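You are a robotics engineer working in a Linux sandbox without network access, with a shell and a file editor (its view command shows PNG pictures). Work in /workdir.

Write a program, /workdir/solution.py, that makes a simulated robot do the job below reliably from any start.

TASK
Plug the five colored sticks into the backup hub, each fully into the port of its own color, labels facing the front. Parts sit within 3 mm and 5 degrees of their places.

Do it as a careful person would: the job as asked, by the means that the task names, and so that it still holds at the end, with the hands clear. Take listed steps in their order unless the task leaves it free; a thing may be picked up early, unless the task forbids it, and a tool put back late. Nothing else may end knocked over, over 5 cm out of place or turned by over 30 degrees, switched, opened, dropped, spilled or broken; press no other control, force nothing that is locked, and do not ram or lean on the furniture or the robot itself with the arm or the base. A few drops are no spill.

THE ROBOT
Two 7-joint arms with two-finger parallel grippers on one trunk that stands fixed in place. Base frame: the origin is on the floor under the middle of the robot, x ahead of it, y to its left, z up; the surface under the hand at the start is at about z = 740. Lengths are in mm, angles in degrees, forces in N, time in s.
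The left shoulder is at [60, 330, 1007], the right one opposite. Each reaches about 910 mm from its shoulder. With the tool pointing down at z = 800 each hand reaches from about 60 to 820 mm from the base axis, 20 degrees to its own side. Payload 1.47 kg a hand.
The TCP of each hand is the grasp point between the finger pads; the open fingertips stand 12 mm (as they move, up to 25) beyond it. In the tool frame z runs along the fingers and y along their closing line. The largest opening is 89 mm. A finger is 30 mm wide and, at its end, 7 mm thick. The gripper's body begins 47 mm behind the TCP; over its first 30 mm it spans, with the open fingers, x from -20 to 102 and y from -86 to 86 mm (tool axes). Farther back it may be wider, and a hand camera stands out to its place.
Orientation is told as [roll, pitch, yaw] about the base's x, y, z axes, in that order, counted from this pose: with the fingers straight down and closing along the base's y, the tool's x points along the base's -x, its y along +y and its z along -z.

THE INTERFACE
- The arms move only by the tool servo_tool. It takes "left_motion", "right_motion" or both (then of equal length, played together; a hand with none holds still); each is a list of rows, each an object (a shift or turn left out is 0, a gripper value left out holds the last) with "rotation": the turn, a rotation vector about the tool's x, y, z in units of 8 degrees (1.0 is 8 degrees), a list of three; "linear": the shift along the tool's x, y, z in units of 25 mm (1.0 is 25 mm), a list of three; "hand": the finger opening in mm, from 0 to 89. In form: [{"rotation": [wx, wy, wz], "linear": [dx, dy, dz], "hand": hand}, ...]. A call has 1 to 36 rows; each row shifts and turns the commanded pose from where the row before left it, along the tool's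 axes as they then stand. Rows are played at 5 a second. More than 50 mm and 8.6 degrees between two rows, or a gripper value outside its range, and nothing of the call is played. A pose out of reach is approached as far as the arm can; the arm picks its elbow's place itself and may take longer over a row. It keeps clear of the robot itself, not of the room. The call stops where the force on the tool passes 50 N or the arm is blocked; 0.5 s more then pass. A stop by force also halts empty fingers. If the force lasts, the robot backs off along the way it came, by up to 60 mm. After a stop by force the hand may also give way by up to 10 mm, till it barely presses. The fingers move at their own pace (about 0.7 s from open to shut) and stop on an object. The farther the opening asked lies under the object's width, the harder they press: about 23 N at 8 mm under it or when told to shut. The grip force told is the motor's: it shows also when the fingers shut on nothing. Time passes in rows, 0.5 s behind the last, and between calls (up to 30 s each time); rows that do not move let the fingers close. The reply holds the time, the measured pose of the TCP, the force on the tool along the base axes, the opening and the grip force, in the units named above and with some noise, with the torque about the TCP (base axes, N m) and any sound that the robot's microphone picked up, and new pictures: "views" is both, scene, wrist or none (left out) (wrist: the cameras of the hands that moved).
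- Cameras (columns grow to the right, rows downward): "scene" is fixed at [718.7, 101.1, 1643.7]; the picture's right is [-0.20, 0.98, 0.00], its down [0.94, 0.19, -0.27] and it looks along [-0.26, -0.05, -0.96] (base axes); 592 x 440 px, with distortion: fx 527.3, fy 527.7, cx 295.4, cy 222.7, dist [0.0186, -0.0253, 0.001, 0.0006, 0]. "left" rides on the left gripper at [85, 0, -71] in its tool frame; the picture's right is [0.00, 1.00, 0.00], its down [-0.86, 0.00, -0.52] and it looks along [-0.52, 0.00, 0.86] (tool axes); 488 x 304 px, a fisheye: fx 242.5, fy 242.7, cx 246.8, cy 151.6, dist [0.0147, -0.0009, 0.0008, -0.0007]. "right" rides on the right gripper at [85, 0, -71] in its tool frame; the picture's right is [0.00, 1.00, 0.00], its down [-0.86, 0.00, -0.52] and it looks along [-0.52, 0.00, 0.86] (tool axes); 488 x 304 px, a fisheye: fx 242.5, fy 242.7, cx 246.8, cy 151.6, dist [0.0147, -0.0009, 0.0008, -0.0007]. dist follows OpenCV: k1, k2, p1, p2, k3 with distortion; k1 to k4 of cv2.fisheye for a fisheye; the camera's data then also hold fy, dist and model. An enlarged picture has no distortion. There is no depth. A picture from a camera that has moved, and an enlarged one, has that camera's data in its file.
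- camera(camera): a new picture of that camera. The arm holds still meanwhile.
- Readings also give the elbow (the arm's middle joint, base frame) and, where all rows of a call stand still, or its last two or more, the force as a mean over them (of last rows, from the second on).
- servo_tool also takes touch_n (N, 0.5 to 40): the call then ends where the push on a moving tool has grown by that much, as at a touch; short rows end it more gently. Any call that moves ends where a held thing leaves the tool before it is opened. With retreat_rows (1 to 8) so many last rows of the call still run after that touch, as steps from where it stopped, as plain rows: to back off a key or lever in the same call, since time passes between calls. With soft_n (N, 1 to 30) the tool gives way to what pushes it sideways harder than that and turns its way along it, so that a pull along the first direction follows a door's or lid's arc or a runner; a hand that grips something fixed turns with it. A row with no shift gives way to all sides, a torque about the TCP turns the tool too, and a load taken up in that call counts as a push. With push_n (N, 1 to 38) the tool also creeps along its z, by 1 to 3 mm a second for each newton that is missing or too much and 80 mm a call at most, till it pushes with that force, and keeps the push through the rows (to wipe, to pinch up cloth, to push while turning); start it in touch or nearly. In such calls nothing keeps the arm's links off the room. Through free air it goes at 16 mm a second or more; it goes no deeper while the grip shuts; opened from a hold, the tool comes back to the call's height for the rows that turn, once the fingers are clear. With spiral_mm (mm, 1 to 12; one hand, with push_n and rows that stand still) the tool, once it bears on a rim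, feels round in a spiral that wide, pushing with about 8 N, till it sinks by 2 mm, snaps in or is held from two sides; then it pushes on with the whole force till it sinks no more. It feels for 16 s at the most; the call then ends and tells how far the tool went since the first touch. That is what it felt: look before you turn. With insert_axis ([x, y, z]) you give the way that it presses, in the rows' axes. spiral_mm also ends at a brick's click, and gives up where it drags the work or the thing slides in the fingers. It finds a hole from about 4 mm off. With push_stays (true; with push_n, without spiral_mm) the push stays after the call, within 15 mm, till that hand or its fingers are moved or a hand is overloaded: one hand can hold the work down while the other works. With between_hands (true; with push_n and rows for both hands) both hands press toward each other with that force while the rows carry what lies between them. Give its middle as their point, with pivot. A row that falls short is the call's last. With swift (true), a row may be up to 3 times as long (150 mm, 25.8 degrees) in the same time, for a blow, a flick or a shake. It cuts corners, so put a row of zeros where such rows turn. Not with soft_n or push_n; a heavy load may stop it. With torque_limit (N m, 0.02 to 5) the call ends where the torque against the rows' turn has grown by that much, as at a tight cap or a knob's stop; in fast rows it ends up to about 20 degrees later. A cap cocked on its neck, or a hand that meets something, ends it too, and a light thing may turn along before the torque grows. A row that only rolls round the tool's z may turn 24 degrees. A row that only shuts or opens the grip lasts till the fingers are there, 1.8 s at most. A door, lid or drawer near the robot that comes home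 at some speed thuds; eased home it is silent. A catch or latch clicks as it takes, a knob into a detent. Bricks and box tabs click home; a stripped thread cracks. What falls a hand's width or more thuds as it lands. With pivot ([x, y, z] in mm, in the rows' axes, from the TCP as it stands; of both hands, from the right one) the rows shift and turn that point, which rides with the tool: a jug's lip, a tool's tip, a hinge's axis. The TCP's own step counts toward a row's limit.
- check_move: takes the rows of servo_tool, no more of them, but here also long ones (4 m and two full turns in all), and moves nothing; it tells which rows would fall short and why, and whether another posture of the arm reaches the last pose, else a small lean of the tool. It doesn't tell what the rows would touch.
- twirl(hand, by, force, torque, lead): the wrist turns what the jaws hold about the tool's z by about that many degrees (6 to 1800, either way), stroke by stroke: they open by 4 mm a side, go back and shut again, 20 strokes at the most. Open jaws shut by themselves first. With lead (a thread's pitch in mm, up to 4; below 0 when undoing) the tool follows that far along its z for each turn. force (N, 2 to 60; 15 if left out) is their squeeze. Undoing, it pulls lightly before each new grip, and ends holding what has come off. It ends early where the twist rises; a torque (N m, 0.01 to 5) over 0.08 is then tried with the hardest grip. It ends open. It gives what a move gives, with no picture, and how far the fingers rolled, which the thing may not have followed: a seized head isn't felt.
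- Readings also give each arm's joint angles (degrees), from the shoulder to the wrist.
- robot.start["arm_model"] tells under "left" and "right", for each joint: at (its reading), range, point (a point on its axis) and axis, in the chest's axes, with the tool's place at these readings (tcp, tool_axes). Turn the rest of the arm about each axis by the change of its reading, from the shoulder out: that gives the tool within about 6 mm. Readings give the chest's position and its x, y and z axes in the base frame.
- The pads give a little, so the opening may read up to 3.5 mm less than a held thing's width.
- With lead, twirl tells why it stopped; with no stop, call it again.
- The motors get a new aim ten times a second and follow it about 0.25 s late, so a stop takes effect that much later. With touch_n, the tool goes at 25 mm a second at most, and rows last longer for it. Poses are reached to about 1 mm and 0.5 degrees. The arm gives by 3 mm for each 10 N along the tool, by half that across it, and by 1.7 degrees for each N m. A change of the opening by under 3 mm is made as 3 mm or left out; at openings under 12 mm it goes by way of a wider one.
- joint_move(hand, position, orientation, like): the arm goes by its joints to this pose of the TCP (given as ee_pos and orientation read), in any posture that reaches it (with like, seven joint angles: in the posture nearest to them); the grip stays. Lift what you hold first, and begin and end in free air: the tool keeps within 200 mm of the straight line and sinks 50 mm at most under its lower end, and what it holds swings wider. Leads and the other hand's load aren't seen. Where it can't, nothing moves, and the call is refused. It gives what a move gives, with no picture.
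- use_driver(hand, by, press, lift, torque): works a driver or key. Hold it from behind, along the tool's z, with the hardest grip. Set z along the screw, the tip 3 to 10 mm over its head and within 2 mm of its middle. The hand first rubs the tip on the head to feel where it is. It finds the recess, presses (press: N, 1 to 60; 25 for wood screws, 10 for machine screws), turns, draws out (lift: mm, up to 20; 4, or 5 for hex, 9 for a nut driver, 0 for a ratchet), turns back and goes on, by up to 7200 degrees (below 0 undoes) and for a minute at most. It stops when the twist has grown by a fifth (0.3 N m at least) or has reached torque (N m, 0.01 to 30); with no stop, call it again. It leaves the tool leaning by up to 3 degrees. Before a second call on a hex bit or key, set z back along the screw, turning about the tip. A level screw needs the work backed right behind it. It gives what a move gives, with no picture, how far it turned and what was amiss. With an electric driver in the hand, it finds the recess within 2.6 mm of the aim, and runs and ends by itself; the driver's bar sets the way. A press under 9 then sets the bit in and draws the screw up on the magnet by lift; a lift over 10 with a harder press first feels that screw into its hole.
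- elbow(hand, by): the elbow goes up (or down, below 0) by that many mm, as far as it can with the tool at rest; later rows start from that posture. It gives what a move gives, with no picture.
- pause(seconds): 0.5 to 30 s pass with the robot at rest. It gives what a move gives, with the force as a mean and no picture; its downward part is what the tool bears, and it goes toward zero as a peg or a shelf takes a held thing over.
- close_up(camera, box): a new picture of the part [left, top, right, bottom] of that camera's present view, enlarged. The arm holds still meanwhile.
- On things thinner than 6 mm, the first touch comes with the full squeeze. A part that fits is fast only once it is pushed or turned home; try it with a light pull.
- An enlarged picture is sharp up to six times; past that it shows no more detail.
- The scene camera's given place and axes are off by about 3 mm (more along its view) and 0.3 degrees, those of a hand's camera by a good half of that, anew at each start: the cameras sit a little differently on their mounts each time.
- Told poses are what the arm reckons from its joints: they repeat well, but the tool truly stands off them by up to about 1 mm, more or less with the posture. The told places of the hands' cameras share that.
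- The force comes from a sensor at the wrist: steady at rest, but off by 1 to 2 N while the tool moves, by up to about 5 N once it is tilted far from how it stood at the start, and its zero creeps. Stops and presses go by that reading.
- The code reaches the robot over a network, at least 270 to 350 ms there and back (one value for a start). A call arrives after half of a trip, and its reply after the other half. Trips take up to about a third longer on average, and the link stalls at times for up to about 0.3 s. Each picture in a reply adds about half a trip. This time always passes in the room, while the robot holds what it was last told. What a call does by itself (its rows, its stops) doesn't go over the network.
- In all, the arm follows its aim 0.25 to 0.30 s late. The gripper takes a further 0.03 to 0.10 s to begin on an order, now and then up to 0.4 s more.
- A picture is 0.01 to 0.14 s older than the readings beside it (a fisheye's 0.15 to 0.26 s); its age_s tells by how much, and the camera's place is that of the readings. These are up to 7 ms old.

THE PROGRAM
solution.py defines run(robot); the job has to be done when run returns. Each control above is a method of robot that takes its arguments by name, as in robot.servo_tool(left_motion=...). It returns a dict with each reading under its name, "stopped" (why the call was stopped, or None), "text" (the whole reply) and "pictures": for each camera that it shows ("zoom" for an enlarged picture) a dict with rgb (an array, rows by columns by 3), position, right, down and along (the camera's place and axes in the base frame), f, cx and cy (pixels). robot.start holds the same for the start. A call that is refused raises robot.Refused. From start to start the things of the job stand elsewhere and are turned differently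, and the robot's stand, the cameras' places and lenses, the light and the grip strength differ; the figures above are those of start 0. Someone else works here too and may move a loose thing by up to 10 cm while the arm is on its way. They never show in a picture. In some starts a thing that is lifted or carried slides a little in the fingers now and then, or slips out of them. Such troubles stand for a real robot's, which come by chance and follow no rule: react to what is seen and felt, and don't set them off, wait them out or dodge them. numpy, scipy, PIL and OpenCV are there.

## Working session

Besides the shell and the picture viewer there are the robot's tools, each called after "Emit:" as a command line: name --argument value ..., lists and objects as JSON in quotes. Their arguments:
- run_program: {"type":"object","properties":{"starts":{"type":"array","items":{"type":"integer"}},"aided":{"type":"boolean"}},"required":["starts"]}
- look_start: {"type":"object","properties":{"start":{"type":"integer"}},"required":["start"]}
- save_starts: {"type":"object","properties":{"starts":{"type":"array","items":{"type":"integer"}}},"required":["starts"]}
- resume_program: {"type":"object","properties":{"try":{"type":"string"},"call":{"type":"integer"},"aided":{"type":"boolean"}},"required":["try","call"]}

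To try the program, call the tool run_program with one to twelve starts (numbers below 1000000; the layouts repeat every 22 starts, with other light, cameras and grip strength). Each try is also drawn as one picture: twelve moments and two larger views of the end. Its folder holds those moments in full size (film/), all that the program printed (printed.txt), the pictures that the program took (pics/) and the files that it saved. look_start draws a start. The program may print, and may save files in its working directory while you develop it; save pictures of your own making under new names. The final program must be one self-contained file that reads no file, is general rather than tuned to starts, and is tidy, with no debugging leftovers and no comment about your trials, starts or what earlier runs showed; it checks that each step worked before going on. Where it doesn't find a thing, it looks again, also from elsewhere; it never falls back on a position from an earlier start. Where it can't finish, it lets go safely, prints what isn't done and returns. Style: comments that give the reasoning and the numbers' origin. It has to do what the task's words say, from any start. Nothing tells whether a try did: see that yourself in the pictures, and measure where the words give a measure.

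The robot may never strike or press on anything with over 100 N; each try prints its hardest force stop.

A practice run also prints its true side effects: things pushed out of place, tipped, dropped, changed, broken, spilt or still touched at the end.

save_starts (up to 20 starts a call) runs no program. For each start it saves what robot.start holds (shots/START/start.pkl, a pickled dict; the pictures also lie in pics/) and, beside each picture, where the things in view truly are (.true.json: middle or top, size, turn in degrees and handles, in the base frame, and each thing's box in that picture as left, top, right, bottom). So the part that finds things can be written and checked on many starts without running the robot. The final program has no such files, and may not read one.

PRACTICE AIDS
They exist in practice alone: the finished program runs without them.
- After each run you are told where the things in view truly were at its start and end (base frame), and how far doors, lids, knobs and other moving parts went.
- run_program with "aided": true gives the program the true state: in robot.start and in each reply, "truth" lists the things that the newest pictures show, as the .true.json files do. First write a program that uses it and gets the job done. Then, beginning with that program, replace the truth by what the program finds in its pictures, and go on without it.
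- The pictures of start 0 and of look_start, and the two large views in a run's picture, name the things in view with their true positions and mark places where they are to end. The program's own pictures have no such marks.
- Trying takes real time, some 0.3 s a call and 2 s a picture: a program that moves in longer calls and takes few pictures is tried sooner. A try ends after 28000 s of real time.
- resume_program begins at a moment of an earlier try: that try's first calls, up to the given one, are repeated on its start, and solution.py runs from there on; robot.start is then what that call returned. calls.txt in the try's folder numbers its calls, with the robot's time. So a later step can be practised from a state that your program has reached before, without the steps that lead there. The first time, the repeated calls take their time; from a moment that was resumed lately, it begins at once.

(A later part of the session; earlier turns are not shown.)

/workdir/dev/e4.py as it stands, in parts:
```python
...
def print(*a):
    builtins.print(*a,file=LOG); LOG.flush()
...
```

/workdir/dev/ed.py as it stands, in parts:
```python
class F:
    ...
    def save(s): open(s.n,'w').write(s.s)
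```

Emit:
run_program --starts '[40,41,42,43,44,45,46,47,48,49,50,51]'

```text
start 40: the program ran to its end; ended at 376 s after 198 calls; force stops 0; side effects: none; picture: runs/021_start40/film.png
truly, at the start (base frame, mm): first quarter stick middle [730.0, 42.0, 781.0], turned 0.0 degrees; second quarter stick middle [730.0, -126.0, 781.0], turned 180.0 degrees; third quarter stick middle [730.0, 126.0, 781.0], turned 180.0 degrees; fourth quarter stick middle [730.0, -42.0, 781.0], turned 0.0 degrees; tax key stick middle [730.0, 0.0, 781.0], turned 180.0 degrees; backup hub middle [590.0, 0.0, 758.0], turned 90.0 degrees; old white stick middle [730.0, -84.0, 781.0], turned 0.0 degrees; old black stick middle [730.0, 84.0, 781.0], turned 0.0 degrees; stick rack middle [730.0, 0.0, 752.0], turned 90.0 degrees
truly, at the end (base frame, mm): first quarter stick middle [584.0, -88.0, 793.0], turned -91.0 degrees; second quarter stick middle [584.0, -44.0, 794.0], turned -90.0 degrees; third quarter stick middle [584.0, 0.0, 794.0], turned -90.0 degrees; fourth quarter stick middle [584.0, 44.0, 794.0], turned -90.0 degrees; tax key stick middle [584.0, 88.0, 794.0], turned -90.0 degrees
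All five sticks sit home in their ports, with their labels to the front.

start 41: the program ran to its end; ended at 367 s after 195 calls; force stops 0; side effects: none; picture: runs/021_start41/film.png
truly, at the start (base frame, mm): first quarter stick middle [680.0, 42.0, 781.0], turned 0.0 degrees; second quarter stick middle [680.0, -126.0, 781.0], turned 180.0 degrees; third quarter stick middle [680.0, 126.0, 781.0], turned 180.0 degrees; fourth quarter stick middle [680.0, -42.0, 781.0], turned 0.0 degrees; tax key stick middle [680.0, 0.0, 781.0], turned 180.0 degrees; backup hub middle [540.0, 0.0, 758.0], turned 90.0 degrees; old black stick middle [680.0, 84.0, 781.0], turned 0.0 degrees; old white stick middle [680.0, -84.0, 781.0], turned 0.0 degrees
truly, at the end (base frame, mm): first quarter stick middle [534.0, -88.0, 793.0], turned -90.0 degrees; second quarter stick middle [534.0, -44.0, 794.0], turned -90.0 degrees; third quarter stick middle [534.0, 0.0, 794.0], turned -90.0 degrees; fourth quarter stick middle [534.0, 44.0, 793.0], turned -90.0 degrees; tax key stick middle [534.0, 88.0, 794.0], turned -89.0 degrees; old white stick middle [680.0, -84.0, 781.0], turned 0.0 degrees; old black stick middle [680.0, 84.0, 781.0], turned 0.0 degrees; backup hub middle [540.0, 0.0, 758.0], turned 90.0 degrees
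All five sticks sit home in their ports, with their labels to the front.

start 42: the program ran to its end; ended at 450 s after 233 calls; force stops 0; side effects: none; picture: runs/021_start42/film.png
truly, at the start (base frame, mm): first quarter stick middle [730.0, 42.0, 781.0], turned 0.0 degrees; second quarter stick middle [730.0, -126.0, 781.0], turned 180.0 degrees; third quarter stick middle [730.0, 126.0, 781.0], turned 180.0 degrees; fourth quarter stick middle [730.0, -42.0, 781.0], turned 0.0 degrees; tax key stick middle [730.0, 0.0, 781.0], turned 180.0 degrees; backup hub middle [590.0, 0.0, 758.0], turned 90.0 degrees; old white stick middle [730.0, -84.0, 781.0], turned 0.0 degrees
truly, at the end (base frame, mm): first quarter stick middle [584.0, -88.0, 794.0], turned -90.0 degrees; second quarter stick middle [584.0, -44.0, 794.0], turned -90.0 degrees; third quarter stick middle [584.0, 0.0, 793.0], turned -90.0 degrees; fourth quarter stick middle [584.0, 44.0, 794.0], turned -90.0 degrees; tax key stick middle [584.0, 88.0, 794.0], turned -90.0 degrees
The red stick: it slipped out of the fingers
All five sticks sit home in their ports, with their labels to the front.

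start 43: the program ran to its end; ended at 370 s after 195 calls; force stops 0; side effects: none; picture: runs/021_start43/film.png
truly, at the start (base frame, mm): first quarter stick middle [730.0, 42.0, 781.0], turned 0.0 degrees; second quarter stick middle [730.0, -126.0, 781.0], turned 180.0 degrees; third quarter stick middle [730.0, 126.0, 781.0], turned 180.0 degrees; fourth quarter stick middle [730.0, -42.0, 781.0], turned 0.0 degrees; tax key stick middle [730.0, 0.0, 781.0], turned 180.0 degrees; backup hub middle [590.0, 0.0, 758.0], turned 90.0 degrees; old white stick middle [730.0, -84.0, 781.0], turned 0.0 degrees; old black stick middle [730.0, 84.0, 781.0], turned 0.0 degrees
truly, at the end (base frame, mm): first quarter stick middle [584.0, -88.0, 794.0], turned -90.0 degrees; second quarter stick middle [584.0, -44.0, 793.0], turned -90.0 degrees; third quarter stick middle [584.0, 0.0, 793.0], turned -90.0 degrees; fourth quarter stick middle [584.0, 44.0, 793.0], turned -90.0 degrees; tax key stick middle [584.0, 88.0, 793.0], turned -90.0 degrees
All five sticks sit home in their ports, with their labels to the front.

start 44: the program ran to its end; ended at 370 s after 194 calls; force stops 0; side effects: none; picture: runs/021_start44/film.png
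truly, at the start (base frame, mm): first quarter stick middle [730.0, 92.0, 781.0], turned 0.0 degrees; second quarter stick middle [730.0, -76.0, 781.0], turned 180.0 degrees; third quarter stick middle [730.0, 176.0, 781.0], turned 180.0 degrees; fourth quarter stick middle [730.0, 8.0, 781.0], turned 0.0 degrees; tax key stick middle [730.0, 50.0, 781.0], turned 180.0 degrees; backup hub middle [590.0, 50.0, 758.0], turned 90.0 degrees; old white stick middle [730.0, -34.0, 781.0], turned 0.0 degrees
truly, at the end (base frame, mm): first quarter stick middle [584.0, -38.0, 794.0], turned -90.0 degrees; second quarter stick middle [584.0, 6.0, 794.0], turned -90.0 degrees; third quarter stick middle [584.0, 50.0, 794.0], turned -90.0 degrees; fourth quarter stick middle [584.0, 94.0, 793.0], turned -90.0 degrees; tax key stick middle [584.0, 138.0, 794.0], turned -90.0 degrees; backup hub middle [590.0, 50.0, 758.0], turned 90.0 degrees; old black stick middle [730.0, 134.0, 781.0], turned 0.0 degrees
All five sticks sit home in their ports, with their labels to the front.

start 45: the program ran to its end; ended at 365 s after 194 calls; force stops 0; side effects: none; picture: runs/021_start45/film.png
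truly, at the start (base frame, mm): first quarter stick middle [738.0, 141.0, 781.0], turned -1.0 degrees; second quarter stick middle [733.0, -27.0, 781.0], turned 179.0 degrees; third quarter stick middle [740.0, 225.0, 781.0], turned 179.0 degrees; fourth quarter stick middle [735.0, 57.0, 781.0], turned -1.0 degrees; tax key stick middle [737.0, 99.0, 781.0], turned 179.0 degrees; backup hub middle [590.0, 100.0, 758.0], turned 90.0 degrees; old black stick middle [739.0, 183.0, 781.0], turned -1.0 degrees; old white stick middle [734.0, 15.0, 781.0], turned -1.0 degrees
truly, at the end (base frame, mm): first quarter stick middle [584.0, 12.0, 793.0], turned -91.0 degrees; second quarter stick middle [584.0, 56.0, 793.0], turned -90.0 degrees; third quarter stick middle [584.0, 100.0, 794.0], turned -90.0 degrees; fourth quarter stick middle [585.0, 144.0, 794.0], turned -90.0 degrees; tax key stick middle [585.0, 188.0, 793.0], turned -90.0 degrees; backup hub middle [590.0, 100.0, 758.0], turned 90.0 degrees; old black stick middle [739.0, 183.0, 781.0], turned -1.0 degrees
All five sticks sit home in their ports, with their labels to the front.

start 46: the program ran to its end; ended at 423 s after 223 calls; force stops 0; side effects: none; picture: runs/021_start46/film.png
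truly, at the start (base frame, mm): first quarter stick middle [687.0, 96.0, 781.0], turned 1.0 degrees; second quarter stick middle [689.0, -72.0, 781.0], turned -179.0 degrees; third quarter stick middle [686.0, 180.0, 781.0], turned -179.0 degrees; fourth quarter stick middle [688.0, 12.0, 781.0], turned 1.0 degrees; tax key stick middle [687.0, 54.0, 781.0], turned -179.0 degrees; backup hub middle [540.0, 50.0, 758.0], turned 90.0 degrees; old black stick middle [686.0, 138.0, 781.0], turned 1.0 degrees; stick rack middle [687.0, 54.0, 752.0], turned 91.0 degrees; old white stick middle [688.0, -30.0, 781.0], turned 1.0 degrees
truly, at the end (base frame, mm): first quarter stick middle [534.0, -38.0, 794.0], turned -90.0 degrees; second quarter stick middle [534.0, 6.0, 794.0], turned -90.0 degrees; third quarter stick middle [534.0, 50.0, 794.0], turned -90.0 degrees; fourth quarter stick middle [534.0, 94.0, 794.0], turned -90.0 degrees; tax key stick middle [534.0, 138.0, 794.0], turned -90.0 degrees; backup hub middle [540.0, 50.0, 758.0], turned 90.0 degrees; old black stick middle [686.0, 138.0, 781.0], turned 1.0 degrees
The red stick: it slipped out of the fingers
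All five sticks sit home in their ports, with their labels to the front.

start 47: the program ran to its end; ended at 366 s after 194 calls; force stops 0; side effects: none; picture: runs/021_start47/film.png
truly, at the start (base frame, mm): first quarter stick middle [737.0, 96.0, 781.0], turned -3.0 degrees; second quarter stick middle [727.0, -72.0, 781.0], turned 177.0 degrees; third quarter stick middle [741.0, 180.0, 781.0], turned 177.0 degrees; fourth quarter stick middle [732.0, 12.0, 781.0], turned -3.0 degrees; tax key stick middle [734.0, 54.0, 781.0], turned 177.0 degrees; backup hub middle [590.0, 50.0, 758.0], turned 90.0 degrees; old white stick middle [730.0, -30.0, 781.0], turned -3.0 degrees; stick rack middle [734.0, 54.0, 752.0], turned 87.0 degrees; old black stick middle [739.0, 138.0, 781.0], turned -3.0 degrees
truly, at the end (base frame, mm): first quarter stick middle [584.0, -38.0, 794.0], turned -90.0 degrees; second quarter stick middle [584.0, 6.0, 794.0], turned -89.0 degrees; third quarter stick middle [584.0, 50.0, 794.0], turned -90.0 degrees; fourth quarter stick middle [584.0, 94.0, 794.0], turned -91.0 degrees; tax key stick middle [584.0, 138.0, 794.0], turned -90.0 degrees; backup hub middle [590.0, 50.0, 758.0], turned 90.0 degrees; old black stick middle [739.0, 138.0, 781.0], turned -3.0 degrees
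All five sticks sit home in their ports, with their labels to the front.

start 48: the program ran to its end; ended at 366 s after 194 calls; force stops 0; side effects: none; picture: runs/021_start48/film.png
truly, at the start (base frame, mm): first quarter stick middle [731.0, 90.0, 781.0], turned -1.0 degrees; second quarter stick middle [728.0, -78.0, 781.0], turned 179.0 degrees; third quarter stick middle [732.0, 174.0, 781.0], turned 179.0 degrees; fourth quarter stick middle [730.0, 6.0, 781.0], turned -1.0 degrees; tax key stick middle [730.0, 48.0, 781.0], turned 179.0 degrees; backup hub middle [590.0, 50.0, 758.0], turned 90.0 degrees; old white stick middle [729.0, -36.0, 781.0], turned -1.0 degrees; stick rack middle [730.0, 48.0, 752.0], turned 89.0 degrees
truly, at the end (base frame, mm): first quarter stick middle [584.0, -38.0, 793.0], turned -90.0 degrees; second quarter stick middle [584.0, 6.0, 793.0], turned -90.0 degrees; third quarter stick middle [584.0, 50.0, 793.0], turned -90.0 degrees; fourth quarter stick middle [584.0, 94.0, 794.0], turned -90.0 degrees; tax key stick middle [584.0, 138.0, 794.0], turned -90.0 degrees; backup hub middle [590.0, 50.0, 758.0], turned 90.0 degrees; old black stick middle [732.0, 132.0, 781.0], turned -1.0 degrees
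All five sticks sit home in their ports, with their labels to the front.

start 49: the program ran to its end; ended at 364 s after 194 calls; force stops 0; side effects: none; picture: runs/021_start49/film.png
truly, at the start (base frame, mm): first quarter stick middle [730.0, 142.0, 781.0], turned 0.0 degrees; second quarter stick middle [730.0, -26.0, 781.0], turned 180.0 degrees; third quarter stick middle [730.0, 226.0, 781.0], turned 180.0 degrees; fourth quarter stick middle [730.0, 58.0, 781.0], turned 0.0 degrees; tax key stick middle [730.0, 100.0, 781.0], turned 180.0 degrees; backup hub middle [590.0, 100.0, 758.0], turned 90.0 degrees
truly, at the end (base frame, mm): first quarter stick middle [584.0, 12.0, 794.0], turned -90.0 degrees; second quarter stick middle [584.0, 56.0, 793.0], turned -89.0 degrees; third quarter stick middle [584.0, 100.0, 794.0], turned -90.0 degrees; fourth quarter stick middle [584.0, 144.0, 794.0], turned -91.0 degrees; tax key stick middle [584.0, 188.0, 794.0], turned -90.0 degrees; backup hub middle [590.0, 100.0, 758.0], turned 90.0 degrees; old black stick middle [730.0, 184.0, 781.0], turned 0.0 degrees
All five sticks sit home in their ports, with their labels to the front.

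start 50: the program ran to its end; ended at 404 s after 217 calls; force stops 0; side effects: none; picture: runs/021_start50/film.png
truly, at the start (base frame, mm): first quarter stick middle [683.0, -8.0, 781.0], turned 4.0 degrees; second quarter stick middle [694.0, -175.0, 781.0], turned -176.0 degrees; third quarter stick middle [677.0, 76.0, 781.0], turned -176.0 degrees; fourth quarter stick middle [689.0, -91.0, 781.0], turned 4.0 degrees; tax key stick middle [686.0, -50.0, 781.0], turned -176.0 degrees; backup hub middle [540.0, -50.0, 758.0], turned 90.0 degrees; old white stick middle [691.0, -133.0, 781.0], turned 4.0 degrees; old black stick middle [680.0, 34.0, 781.0], turned 4.0 degrees; stick rack middle [686.0, -50.0, 752.0], turned 94.0 degrees
truly, at the end (base frame, mm): first quarter stick middle [534.0, -138.0, 794.0], turned -90.0 degrees; second quarter stick middle [534.0, -94.0, 794.0], turned -90.0 degrees; third quarter stick middle [534.0, -50.0, 794.0], turned -90.0 degrees; fourth quarter stick middle [534.0, -6.0, 794.0], turned -90.0 degrees; tax key stick middle [534.0, 38.0, 794.0], turned -90.0 degrees; backup hub middle [540.0, -50.0, 758.0], turned 90.0 degrees; old white stick middle [692.0, -134.0, 781.0], turned 4.0 degrees
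The red stick: it slipped out of the fingers
All five sticks sit home in their ports, with their labels to the front.

start 51: the program ran to its end; ended at 357 s after 190 calls; force stops 0; side effects: none; picture: runs/021_start51/film.png
truly, at the start (base frame, mm): first quarter stick middle [741.0, -63.0, 781.0], turned 0.0 degrees; second quarter stick middle [741.0, -231.0, 781.0], turned 180.0 degrees; third quarter stick middle [741.0, 21.0, 781.0], turned 180.0 degrees; fourth quarter stick middle [741.0, -147.0, 781.0], turned 0.0 degrees; tax key stick middle [741.0, -105.0, 781.0], turned 180.0 degrees; backup hub middle [590.0, -100.0, 758.0], turned 90.0 degrees; old white stick middle [741.0, -189.0, 781.0], turned 0.0 degrees; stick rack middle [741.0, -105.0, 752.0], turned 90.0 degrees; old black stick middle [741.0, -21.0, 781.0], turned 0.0 degrees
truly, at the end (base frame, mm): first quarter stick middle [584.0, -188.0, 794.0], turned -90.0 degrees; second quarter stick middle [584.0, -144.0, 794.0], turned -90.0 degrees; third quarter stick middle [584.0, -100.0, 793.0], turned -90.0 degrees; fourth quarter stick middle [584.0, -56.0, 794.0], turned -90.0 degrees; tax key stick middle [584.0, -12.0, 794.0], turned -90.0 degrees; backup hub middle [590.0, -100.0, 758.0], turned 90.0 degrees; old white stick middle [741.0, -189.0, 781.0], turned 0.0 degrees
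All five sticks sit home in their ports, with their labels to the front.
```

View /workdir/runs/021_start46/film.png

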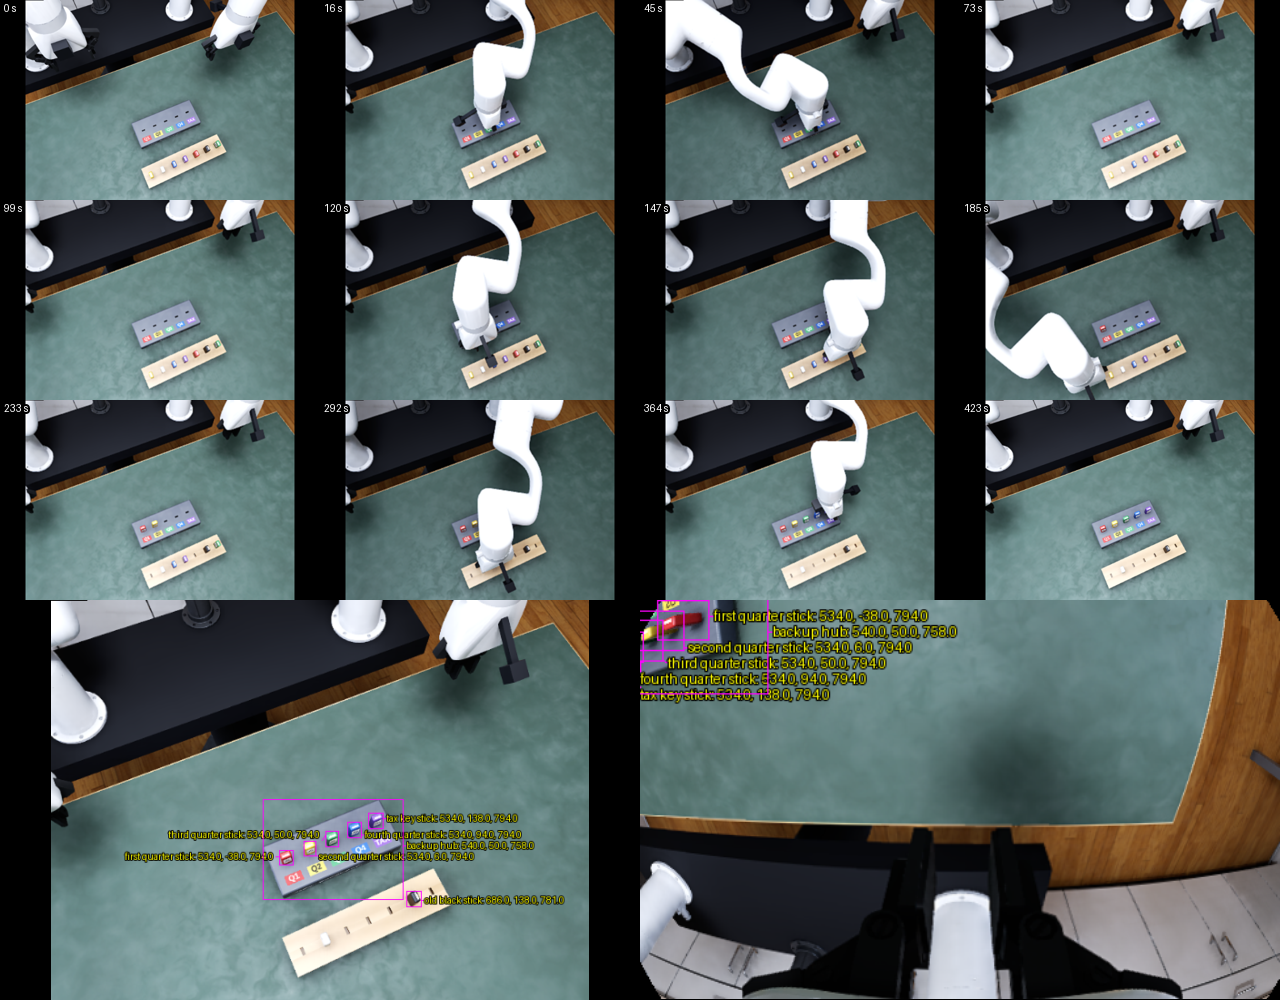

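```bash
cd /workdir/runs; cp ../solution.py ../dev/final_021.py; ls 021_start46 021_start46/film; ls 021_start46/pics | tail -12; cat 021_start46/printed.txt
```

```text
021_start46:
calls.txt
film
film.png
pics
printed.txt
solution.py

021_start46/film:
00_0s.png
01_16s.png
02_45s.png
03_73s.png
04_99s.png
05_120s.png
06_147s.png
07_185s.png
08_233s.png
09_292s.png
10_364s.png
11_423s.png
247_zoom.json
247_zoom.png
249_zoom.json
249_zoom.png
254_zoom.json
254_zoom.png
256_zoom.json
256_zoom.png
258_zoom.json
258_zoom.png
260_zoom.json
260_zoom.png
The red stick: it slipped out of the fingers
All five sticks sit home in their ports, with their labels to the front.
```

```bash
cd /workdir/runs/021_start46/pics; python3 - <<'E'
from PIL import Image
import glob
fs=sorted(glob.glob('*_zoom.png'))[-8:]
ims=[Image.open(f).convert('RGB').resize((320,320)) for f in fs]
o=Image.new('RGB',(1280,640))
for i,m in enumerate(ims): o.paste(m,(320*(i%4),320*(i//4)))
o.save('/tmp/last.png'); print(fs)
E
```

```text
['243_zoom.png', '245_zoom.png', '247_zoom.png', '249_zoom.png', '254_zoom.png', '256_zoom.png', '258_zoom.png', '260_zoom.png']
```

View /tmp/last.png

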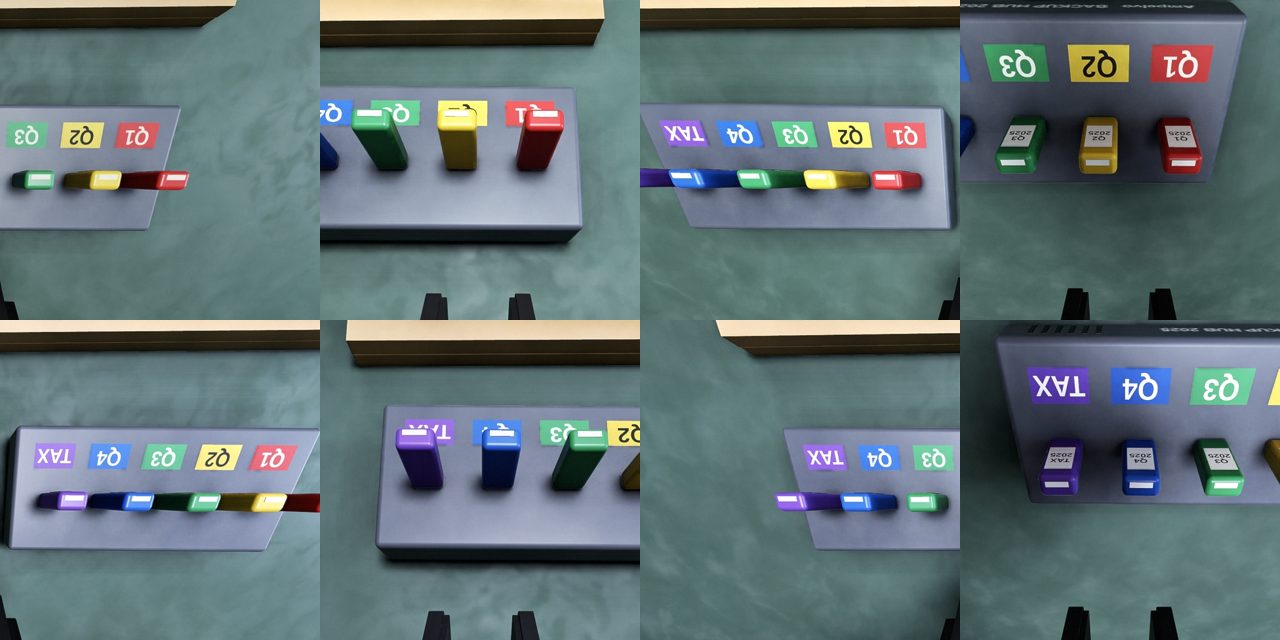

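Emit:
run_program --starts '[52,53,54,55,56,57,58,59,60,61,100001,250013]'

```text
start 52: the program ran to its end; ended at 345 s after 190 calls; force stops 0; side effects: none; picture: runs/022_start52/film.png
truly, at the start (base frame, mm): first quarter stick middle [680.0, -8.0, 781.0], turned 0.0 degrees; second quarter stick middle [680.0, -176.0, 781.0], turned 180.0 degrees; third quarter stick middle [680.0, 76.0, 781.0], turned 180.0 degrees; fourth quarter stick middle [680.0, -92.0, 781.0], turned 0.0 degrees; tax key stick middle [680.0, -50.0, 781.0], turned 180.0 degrees; backup hub middle [540.0, -50.0, 758.0], turned 90.0 degrees; old white stick middle [680.0, -134.0, 781.0], turned 0.0 degrees; old black stick middle [680.0, 34.0, 781.0], turned 0.0 degrees
truly, at the end (base frame, mm): first quarter stick middle [534.0, -138.0, 794.0], turned -90.0 degrees; second quarter stick middle [534.0, -94.0, 794.0], turned -90.0 degrees; third quarter stick middle [534.0, -50.0, 794.0], turned -90.0 degrees; fourth quarter stick middle [534.0, -6.0, 794.0], turned -91.0 degrees; tax key stick middle [534.0, 38.0, 793.0], turned -90.0 degrees; backup hub middle [540.0, -50.0, 758.0], turned 90.0 degrees; old white stick middle [680.0, -134.0, 781.0], turned 0.0 degrees
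All five sticks sit home in their ports, with their labels to the front.

start 53: the program ran to its end; ended at 347 s after 189 calls; force stops 0; side effects: none; picture: runs/022_start53/film.png
truly, at the start (base frame, mm): first quarter stick middle [730.0, -58.0, 781.0], turned 0.0 degrees; second quarter stick middle [730.0, -226.0, 781.0], turned 180.0 degrees; third quarter stick middle [730.0, 26.0, 781.0], turned 180.0 degrees; fourth quarter stick middle [730.0, -142.0, 781.0], turned 0.0 degrees; tax key stick middle [730.0, -100.0, 781.0], turned 180.0 degrees; backup hub middle [590.0, -100.0, 758.0], turned 90.0 degrees; old black stick middle [730.0, -16.0, 781.0], turned 0.0 degrees; old white stick middle [730.0, -184.0, 781.0], turned 0.0 degrees
truly, at the end (base frame, mm): first quarter stick middle [584.0, -188.0, 794.0], turned -91.0 degrees; second quarter stick middle [584.0, -144.0, 794.0], turned -89.0 degrees; third quarter stick middle [584.0, -100.0, 794.0], turned -89.0 degrees; fourth quarter stick middle [584.0, -56.0, 794.0], turned -90.0 degrees; tax key stick middle [584.0, -12.0, 794.0], turned -90.0 degrees; backup hub middle [590.0, -100.0, 758.0], turned 90.0 degrees; old white stick middle [730.0, -184.0, 781.0], turned 0.0 degrees
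All five sticks sit home in their ports, with their labels to the front.

start 54: the program ran to its end; ended at 563 s after 283 calls; force stops 0; side effects: none; picture: runs/022_start54/film.png
truly, at the start (base frame, mm): first quarter stick middle [680.0, 42.0, 781.0], turned 0.0 degrees; second quarter stick middle [680.0, -126.0, 781.0], turned 180.0 degrees; third quarter stick middle [680.0, 126.0, 781.0], turned 180.0 degrees; fourth quarter stick middle [680.0, -42.0, 781.0], turned 0.0 degrees; tax key stick middle [680.0, 0.0, 781.0], turned 180.0 degrees; backup hub middle [540.0, 0.0, 758.0], turned 90.0 degrees; old black stick middle [680.0, 84.0, 781.0], turned 0.0 degrees; old white stick middle [680.0, -84.0, 781.0], turned 0.0 degrees; stick rack middle [680.0, 0.0, 752.0], turned 90.0 degrees
truly, at the end (base frame, mm): first quarter stick middle [534.0, -88.0, 794.0], turned -90.0 degrees; second quarter stick middle [534.0, -44.0, 794.0], turned -90.0 degrees; third quarter stick middle [534.0, 0.0, 794.0], turned -90.0 degrees; fourth quarter stick middle [534.0, 44.0, 794.0], turned -90.0 degrees; tax key stick middle [534.0, 88.0, 794.0], turned -90.0 degrees; old white stick middle [680.0, -84.0, 781.0], turned 0.0 degrees; old black stick middle [680.0, 84.0, 781.0], turned 0.0 degrees; backup hub middle [540.0, 0.0, 758.0], turned 90.0 degrees
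The green stick: it slipped out of the fingers
The blue stick: it slipped out of the fingers
All five sticks sit home in their ports, with their labels to the front.

start 55: the program ran to its end; ended at 358 s after 198 calls; force stops 0; side effects: none; picture: runs/022_start55/film.png
truly, at the start (base frame, mm): first quarter stick middle [730.0, 42.0, 781.0], turned 0.0 degrees; second quarter stick middle [730.0, -126.0, 781.0], turned 180.0 degrees; third quarter stick middle [730.0, 126.0, 781.0], turned 180.0 degrees; fourth quarter stick middle [730.0, -42.0, 781.0], turned 0.0 degrees; tax key stick middle [730.0, 0.0, 781.0], turned 180.0 degrees; backup hub middle [590.0, 0.0, 758.0], turned 90.0 degrees; old white stick middle [730.0, -84.0, 781.0], turned 0.0 degrees; old black stick middle [730.0, 84.0, 781.0], turned 0.0 degrees
truly, at the end (base frame, mm): first quarter stick middle [584.0, -88.0, 794.0], turned -90.0 degrees; second quarter stick middle [584.0, -44.0, 794.0], turned -90.0 degrees; third quarter stick middle [584.0, 0.0, 794.0], turned -90.0 degrees; fourth quarter stick middle [584.0, 44.0, 793.0], turned -90.0 degrees; tax key stick middle [584.0, 88.0, 793.0], turned -90.0 degrees; backup hub middle [590.0, 0.0, 758.0], turned 90.0 degrees
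All five sticks sit home in their ports, with their labels to the front.

start 56: the program ran to its end; ended at 365 s after 193 calls; force stops 0; side effects: none; picture: runs/022_start56/film.png
truly, at the start (base frame, mm): first quarter stick middle [680.0, -8.0, 781.0], turned 0.0 degrees; second quarter stick middle [680.0, -176.0, 781.0], turned 180.0 degrees; third quarter stick middle [680.0, 76.0, 781.0], turned 180.0 degrees; fourth quarter stick middle [680.0, -92.0, 781.0], turned 0.0 degrees; tax key stick middle [680.0, -50.0, 781.0], turned 180.0 degrees; backup hub middle [540.0, -50.0, 758.0], turned 90.0 degrees; old black stick middle [680.0, 34.0, 781.0], turned 0.0 degrees; stick rack middle [680.0, -50.0, 752.0], turned 90.0 degrees
truly, at the end (base frame, mm): first quarter stick middle [534.0, -138.0, 794.0], turned -90.0 degrees; second quarter stick middle [534.0, -94.0, 794.0], turned -90.0 degrees; third quarter stick middle [534.0, -50.0, 794.0], turned -90.0 degrees; fourth quarter stick middle [534.0, -6.0, 794.0], turned -90.0 degrees; tax key stick middle [533.0, 38.0, 793.0], turned -89.0 degrees; backup hub middle [540.0, -50.0, 758.0], turned 90.0 degrees; old white stick middle [680.0, -134.0, 781.0], turned 0.0 degrees
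All five sticks sit home in their ports, with their labels to the front.

start 57: the program ran to its end; ended at 347 s after 187 calls; force stops 0; side effects: none; picture: runs/022_start57/film.png
truly, at the start (base frame, mm): first quarter stick middle [730.0, -58.0, 781.0], turned 0.0 degrees; second quarter stick middle [730.0, -226.0, 781.0], turned 180.0 degrees; third quarter stick middle [730.0, 26.0, 781.0], turned 180.0 degrees; fourth quarter stick middle [730.0, -142.0, 781.0], turned 0.0 degrees; tax key stick middle [730.0, -100.0, 781.0], turned 180.0 degrees; backup hub middle [590.0, -100.0, 758.0], turned 90.0 degrees; old black stick middle [730.0, -16.0, 781.0], turned 0.0 degrees; old white stick middle [730.0, -184.0, 781.0], turned 0.0 degrees
truly, at the end (base frame, mm): first quarter stick middle [584.0, -188.0, 794.0], turned -90.0 degrees; second quarter stick middle [584.0, -144.0, 794.0], turned -90.0 degrees; third quarter stick middle [584.0, -100.0, 794.0], turned -89.0 degrees; fourth quarter stick middle [584.0, -56.0, 794.0], turned -90.0 degrees; tax key stick middle [584.0, -12.0, 794.0], turned -90.0 degrees; backup hub middle [590.0, -100.0, 758.0], turned 90.0 degrees; old white stick middle [730.0, -184.0, 781.0], turned 0.0 degrees
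All five sticks sit home in their ports, with their labels to the front.

start 58: the program ran to its end; ended at 371 s after 194 calls; force stops 0; side effects: none; picture: runs/022_start58/film.png
truly, at the start (base frame, mm): first quarter stick middle [680.0, 42.0, 781.0], turned 0.0 degrees; second quarter stick middle [680.0, -126.0, 781.0], turned 180.0 degrees; third quarter stick middle [680.0, 126.0, 781.0], turned 180.0 degrees; fourth quarter stick middle [680.0, -42.0, 781.0], turned 0.0 degrees; tax key stick middle [680.0, 0.0, 781.0], turned 180.0 degrees; backup hub middle [540.0, 0.0, 758.0], turned 90.0 degrees; old black stick middle [680.0, 84.0, 781.0], turned 0.0 degrees; stick rack middle [680.0, 0.0, 752.0], turned 90.0 degrees; old white stick middle [680.0, -84.0, 781.0], turned 0.0 degrees
truly, at the end (base frame, mm): first quarter stick middle [534.0, -88.0, 794.0], turned -90.0 degrees; second quarter stick middle [534.0, -44.0, 794.0], turned -90.0 degrees; third quarter stick middle [534.0, 0.0, 794.0], turned -90.0 degrees; fourth quarter stick middle [534.0, 44.0, 794.0], turned -90.0 degrees; tax key stick middle [534.0, 88.0, 794.0], turned -90.0 degrees; old white stick middle [680.0, -84.0, 781.0], turned 0.0 degrees; old black stick middle [680.0, 84.0, 781.0], turned 0.0 degrees; backup hub middle [540.0, 0.0, 758.0], turned 90.0 degrees
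All five sticks sit home in their ports, with their labels to the front.

start 59: the program ran to its end; ended at 356 s after 196 calls; force stops 0; side effects: none; picture: runs/022_start59/film.png
truly, at the start (base frame, mm): first quarter stick middle [730.0, 42.0, 781.0], turned 0.0 degrees; second quarter stick middle [730.0, -126.0, 781.0], turned 180.0 degrees; third quarter stick middle [730.0, 126.0, 781.0], turned 180.0 degrees; fourth quarter stick middle [730.0, -42.0, 781.0], turned 0.0 degrees; tax key stick middle [730.0, 0.0, 781.0], turned 180.0 degrees; backup hub middle [590.0, 0.0, 758.0], turned 90.0 degrees; old black stick middle [730.0, 84.0, 781.0], turned 0.0 degrees; old white stick middle [730.0, -84.0, 781.0], turned 0.0 degrees; stick rack middle [730.0, 0.0, 752.0], turned 90.0 degrees
truly, at the end (base frame, mm): first quarter stick middle [584.0, -88.0, 793.0], turned -90.0 degrees; second quarter stick middle [584.0, -44.0, 794.0], turned -90.0 degrees; third quarter stick middle [584.0, 0.0, 794.0], turned -90.0 degrees; fourth quarter stick middle [584.0, 44.0, 793.0], turned -90.0 degrees; tax key stick middle [584.0, 88.0, 793.0], turned -90.0 degrees
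All five sticks sit home in their ports, with their labels to the front.

start 60: the program ran to its end; ended at 438 s after 228 calls; force stops 0; side effects: none; picture: runs/022_start60/film.png
truly, at the start (base frame, mm): first quarter stick middle [730.0, -58.0, 781.0], turned 0.0 degrees; second quarter stick middle [730.0, -226.0, 781.0], turned 180.0 degrees; third quarter stick middle [730.0, 26.0, 781.0], turned 180.0 degrees; fourth quarter stick middle [730.0, -142.0, 781.0], turned 0.0 degrees; tax key stick middle [730.0, -100.0, 781.0], turned 180.0 degrees; backup hub middle [590.0, -100.0, 758.0], turned 90.0 degrees; old black stick middle [730.0, -16.0, 781.0], turned 0.0 degrees; old white stick middle [730.0, -184.0, 781.0], turned 0.0 degrees
truly, at the end (base frame, mm): first quarter stick middle [584.0, -188.0, 794.0], turned -90.0 degrees; second quarter stick middle [584.0, -144.0, 794.0], turned -90.0 degrees; third quarter stick middle [584.0, -100.0, 794.0], turned -90.0 degrees; fourth quarter stick middle [584.0, -56.0, 794.0], turned -90.0 degrees; tax key stick middle [584.0, -12.0, 794.0], turned -90.0 degrees; backup hub middle [590.0, -100.0, 758.0], turned 90.0 degrees; old white stick middle [730.0, -184.0, 781.0], turned 0.0 degrees
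The green stick: it slipped out of the fingers
All five sticks sit home in their ports, with their labels to the front.

start 61: the program ran to its end; ended at 376 s after 195 calls; force stops 0; side effects: none; picture: runs/022_start61/film.png
truly, at the start (base frame, mm): first quarter stick middle [680.0, 42.0, 781.0], turned 0.0 degrees; second quarter stick middle [680.0, -126.0, 781.0], turned 180.0 degrees; third quarter stick middle [680.0, 126.0, 781.0], turned 180.0 degrees; fourth quarter stick middle [680.0, -42.0, 781.0], turned 0.0 degrees; tax key stick middle [680.0, 0.0, 781.0], turned 180.0 degrees; backup hub middle [540.0, 0.0, 758.0], turned 90.0 degrees; old black stick middle [680.0, 84.0, 781.0], turned 0.0 degrees; stick rack middle [680.0, 0.0, 752.0], turned 90.0 degrees; old white stick middle [680.0, -84.0, 781.0], turned 0.0 degrees
truly, at the end (base frame, mm): first quarter stick middle [534.0, -88.0, 794.0], turned -90.0 degrees; second quarter stick middle [534.0, -44.0, 794.0], turned -90.0 degrees; third quarter stick middle [534.0, 0.0, 794.0], turned -90.0 degrees; fourth quarter stick middle [534.0, 44.0, 793.0], turned -90.0 degrees; tax key stick middle [534.0, 88.0, 794.0], turned -90.0 degrees; old white stick middle [680.0, -84.0, 781.0], turned 0.0 degrees; old black stick middle [680.0, 84.0, 781.0], turned 0.0 degrees; backup hub middle [540.0, 0.0, 758.0], turned 90.0 degrees
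All five sticks sit home in their ports, with their labels to the front.

start 100001: the program ran to its end; ended at 365 s after 199 calls; force stops 0; side effects: none; picture: runs/022_start100001/film.png
truly, at the start (base frame, mm): first quarter stick middle [730.0, 42.0, 781.0], turned 0.0 degrees; second quarter stick middle [730.0, -126.0, 781.0], turned 180.0 degrees; third quarter stick middle [730.0, 126.0, 781.0], turned 180.0 degrees; fourth quarter stick middle [730.0, -42.0, 781.0], turned 0.0 degrees; tax key stick middle [730.0, 0.0, 781.0], turned 180.0 degrees; backup hub middle [590.0, 0.0, 758.0], turned 90.0 degrees; old black stick middle [730.0, 84.0, 781.0], turned 0.0 degrees; old white stick middle [730.0, -84.0, 781.0], turned 0.0 degrees
truly, at the end (base frame, mm): first quarter stick middle [584.0, -88.0, 794.0], turned -90.0 degrees; second quarter stick middle [584.0, -44.0, 793.0], turned -90.0 degrees; third quarter stick middle [584.0, 0.0, 794.0], turned -90.0 degrees; fourth quarter stick middle [584.0, 44.0, 793.0], turned -90.0 degrees; tax key stick middle [584.0, 88.0, 793.0], turned -90.0 degrees
All five sticks sit home in their ports, with their labels to the front.

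start 250013: the program ran to its end; ended at 627 s after 302 calls; force stops 0; side effects: none; picture: runs/022_start250013/film.png
truly, at the start (base frame, mm): first quarter stick middle [730.0, 142.0, 781.0], turned 0.0 degrees; second quarter stick middle [730.0, -26.0, 781.0], turned 180.0 degrees; third quarter stick middle [730.0, 226.0, 781.0], turned 180.0 degrees; fourth quarter stick middle [730.0, 58.0, 781.0], turned 0.0 degrees; tax key stick middle [730.0, 100.0, 781.0], turned 180.0 degrees; backup hub middle [590.0, 100.0, 758.0], turned 90.0 degrees; old white stick middle [730.0, 16.0, 781.0], turned 0.0 degrees; old black stick middle [730.0, 184.0, 781.0], turned 0.0 degrees; stick rack middle [730.0, 100.0, 752.0], turned 90.0 degrees
truly, at the end (base frame, mm): first quarter stick middle [584.0, 12.0, 794.0], turned -90.0 degrees; second quarter stick middle [584.0, 56.0, 794.0], turned -90.0 degrees; third quarter stick middle [584.0, 100.0, 794.0], turned -90.0 degrees; fourth quarter stick middle [584.0, 144.0, 794.0], turned -89.0 degrees; tax key stick middle [584.0, 188.0, 794.0], turned -89.0 degrees; backup hub middle [590.0, 100.0, 758.0], turned 90.0 degrees; old black stick middle [730.0, 184.0, 781.0], turned 0.0 degrees
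The blue stick: it slipped out of the fingers
The purple stick: it slipped out of the fingers
All five sticks sit home in their ports, with their labels to the front.
```

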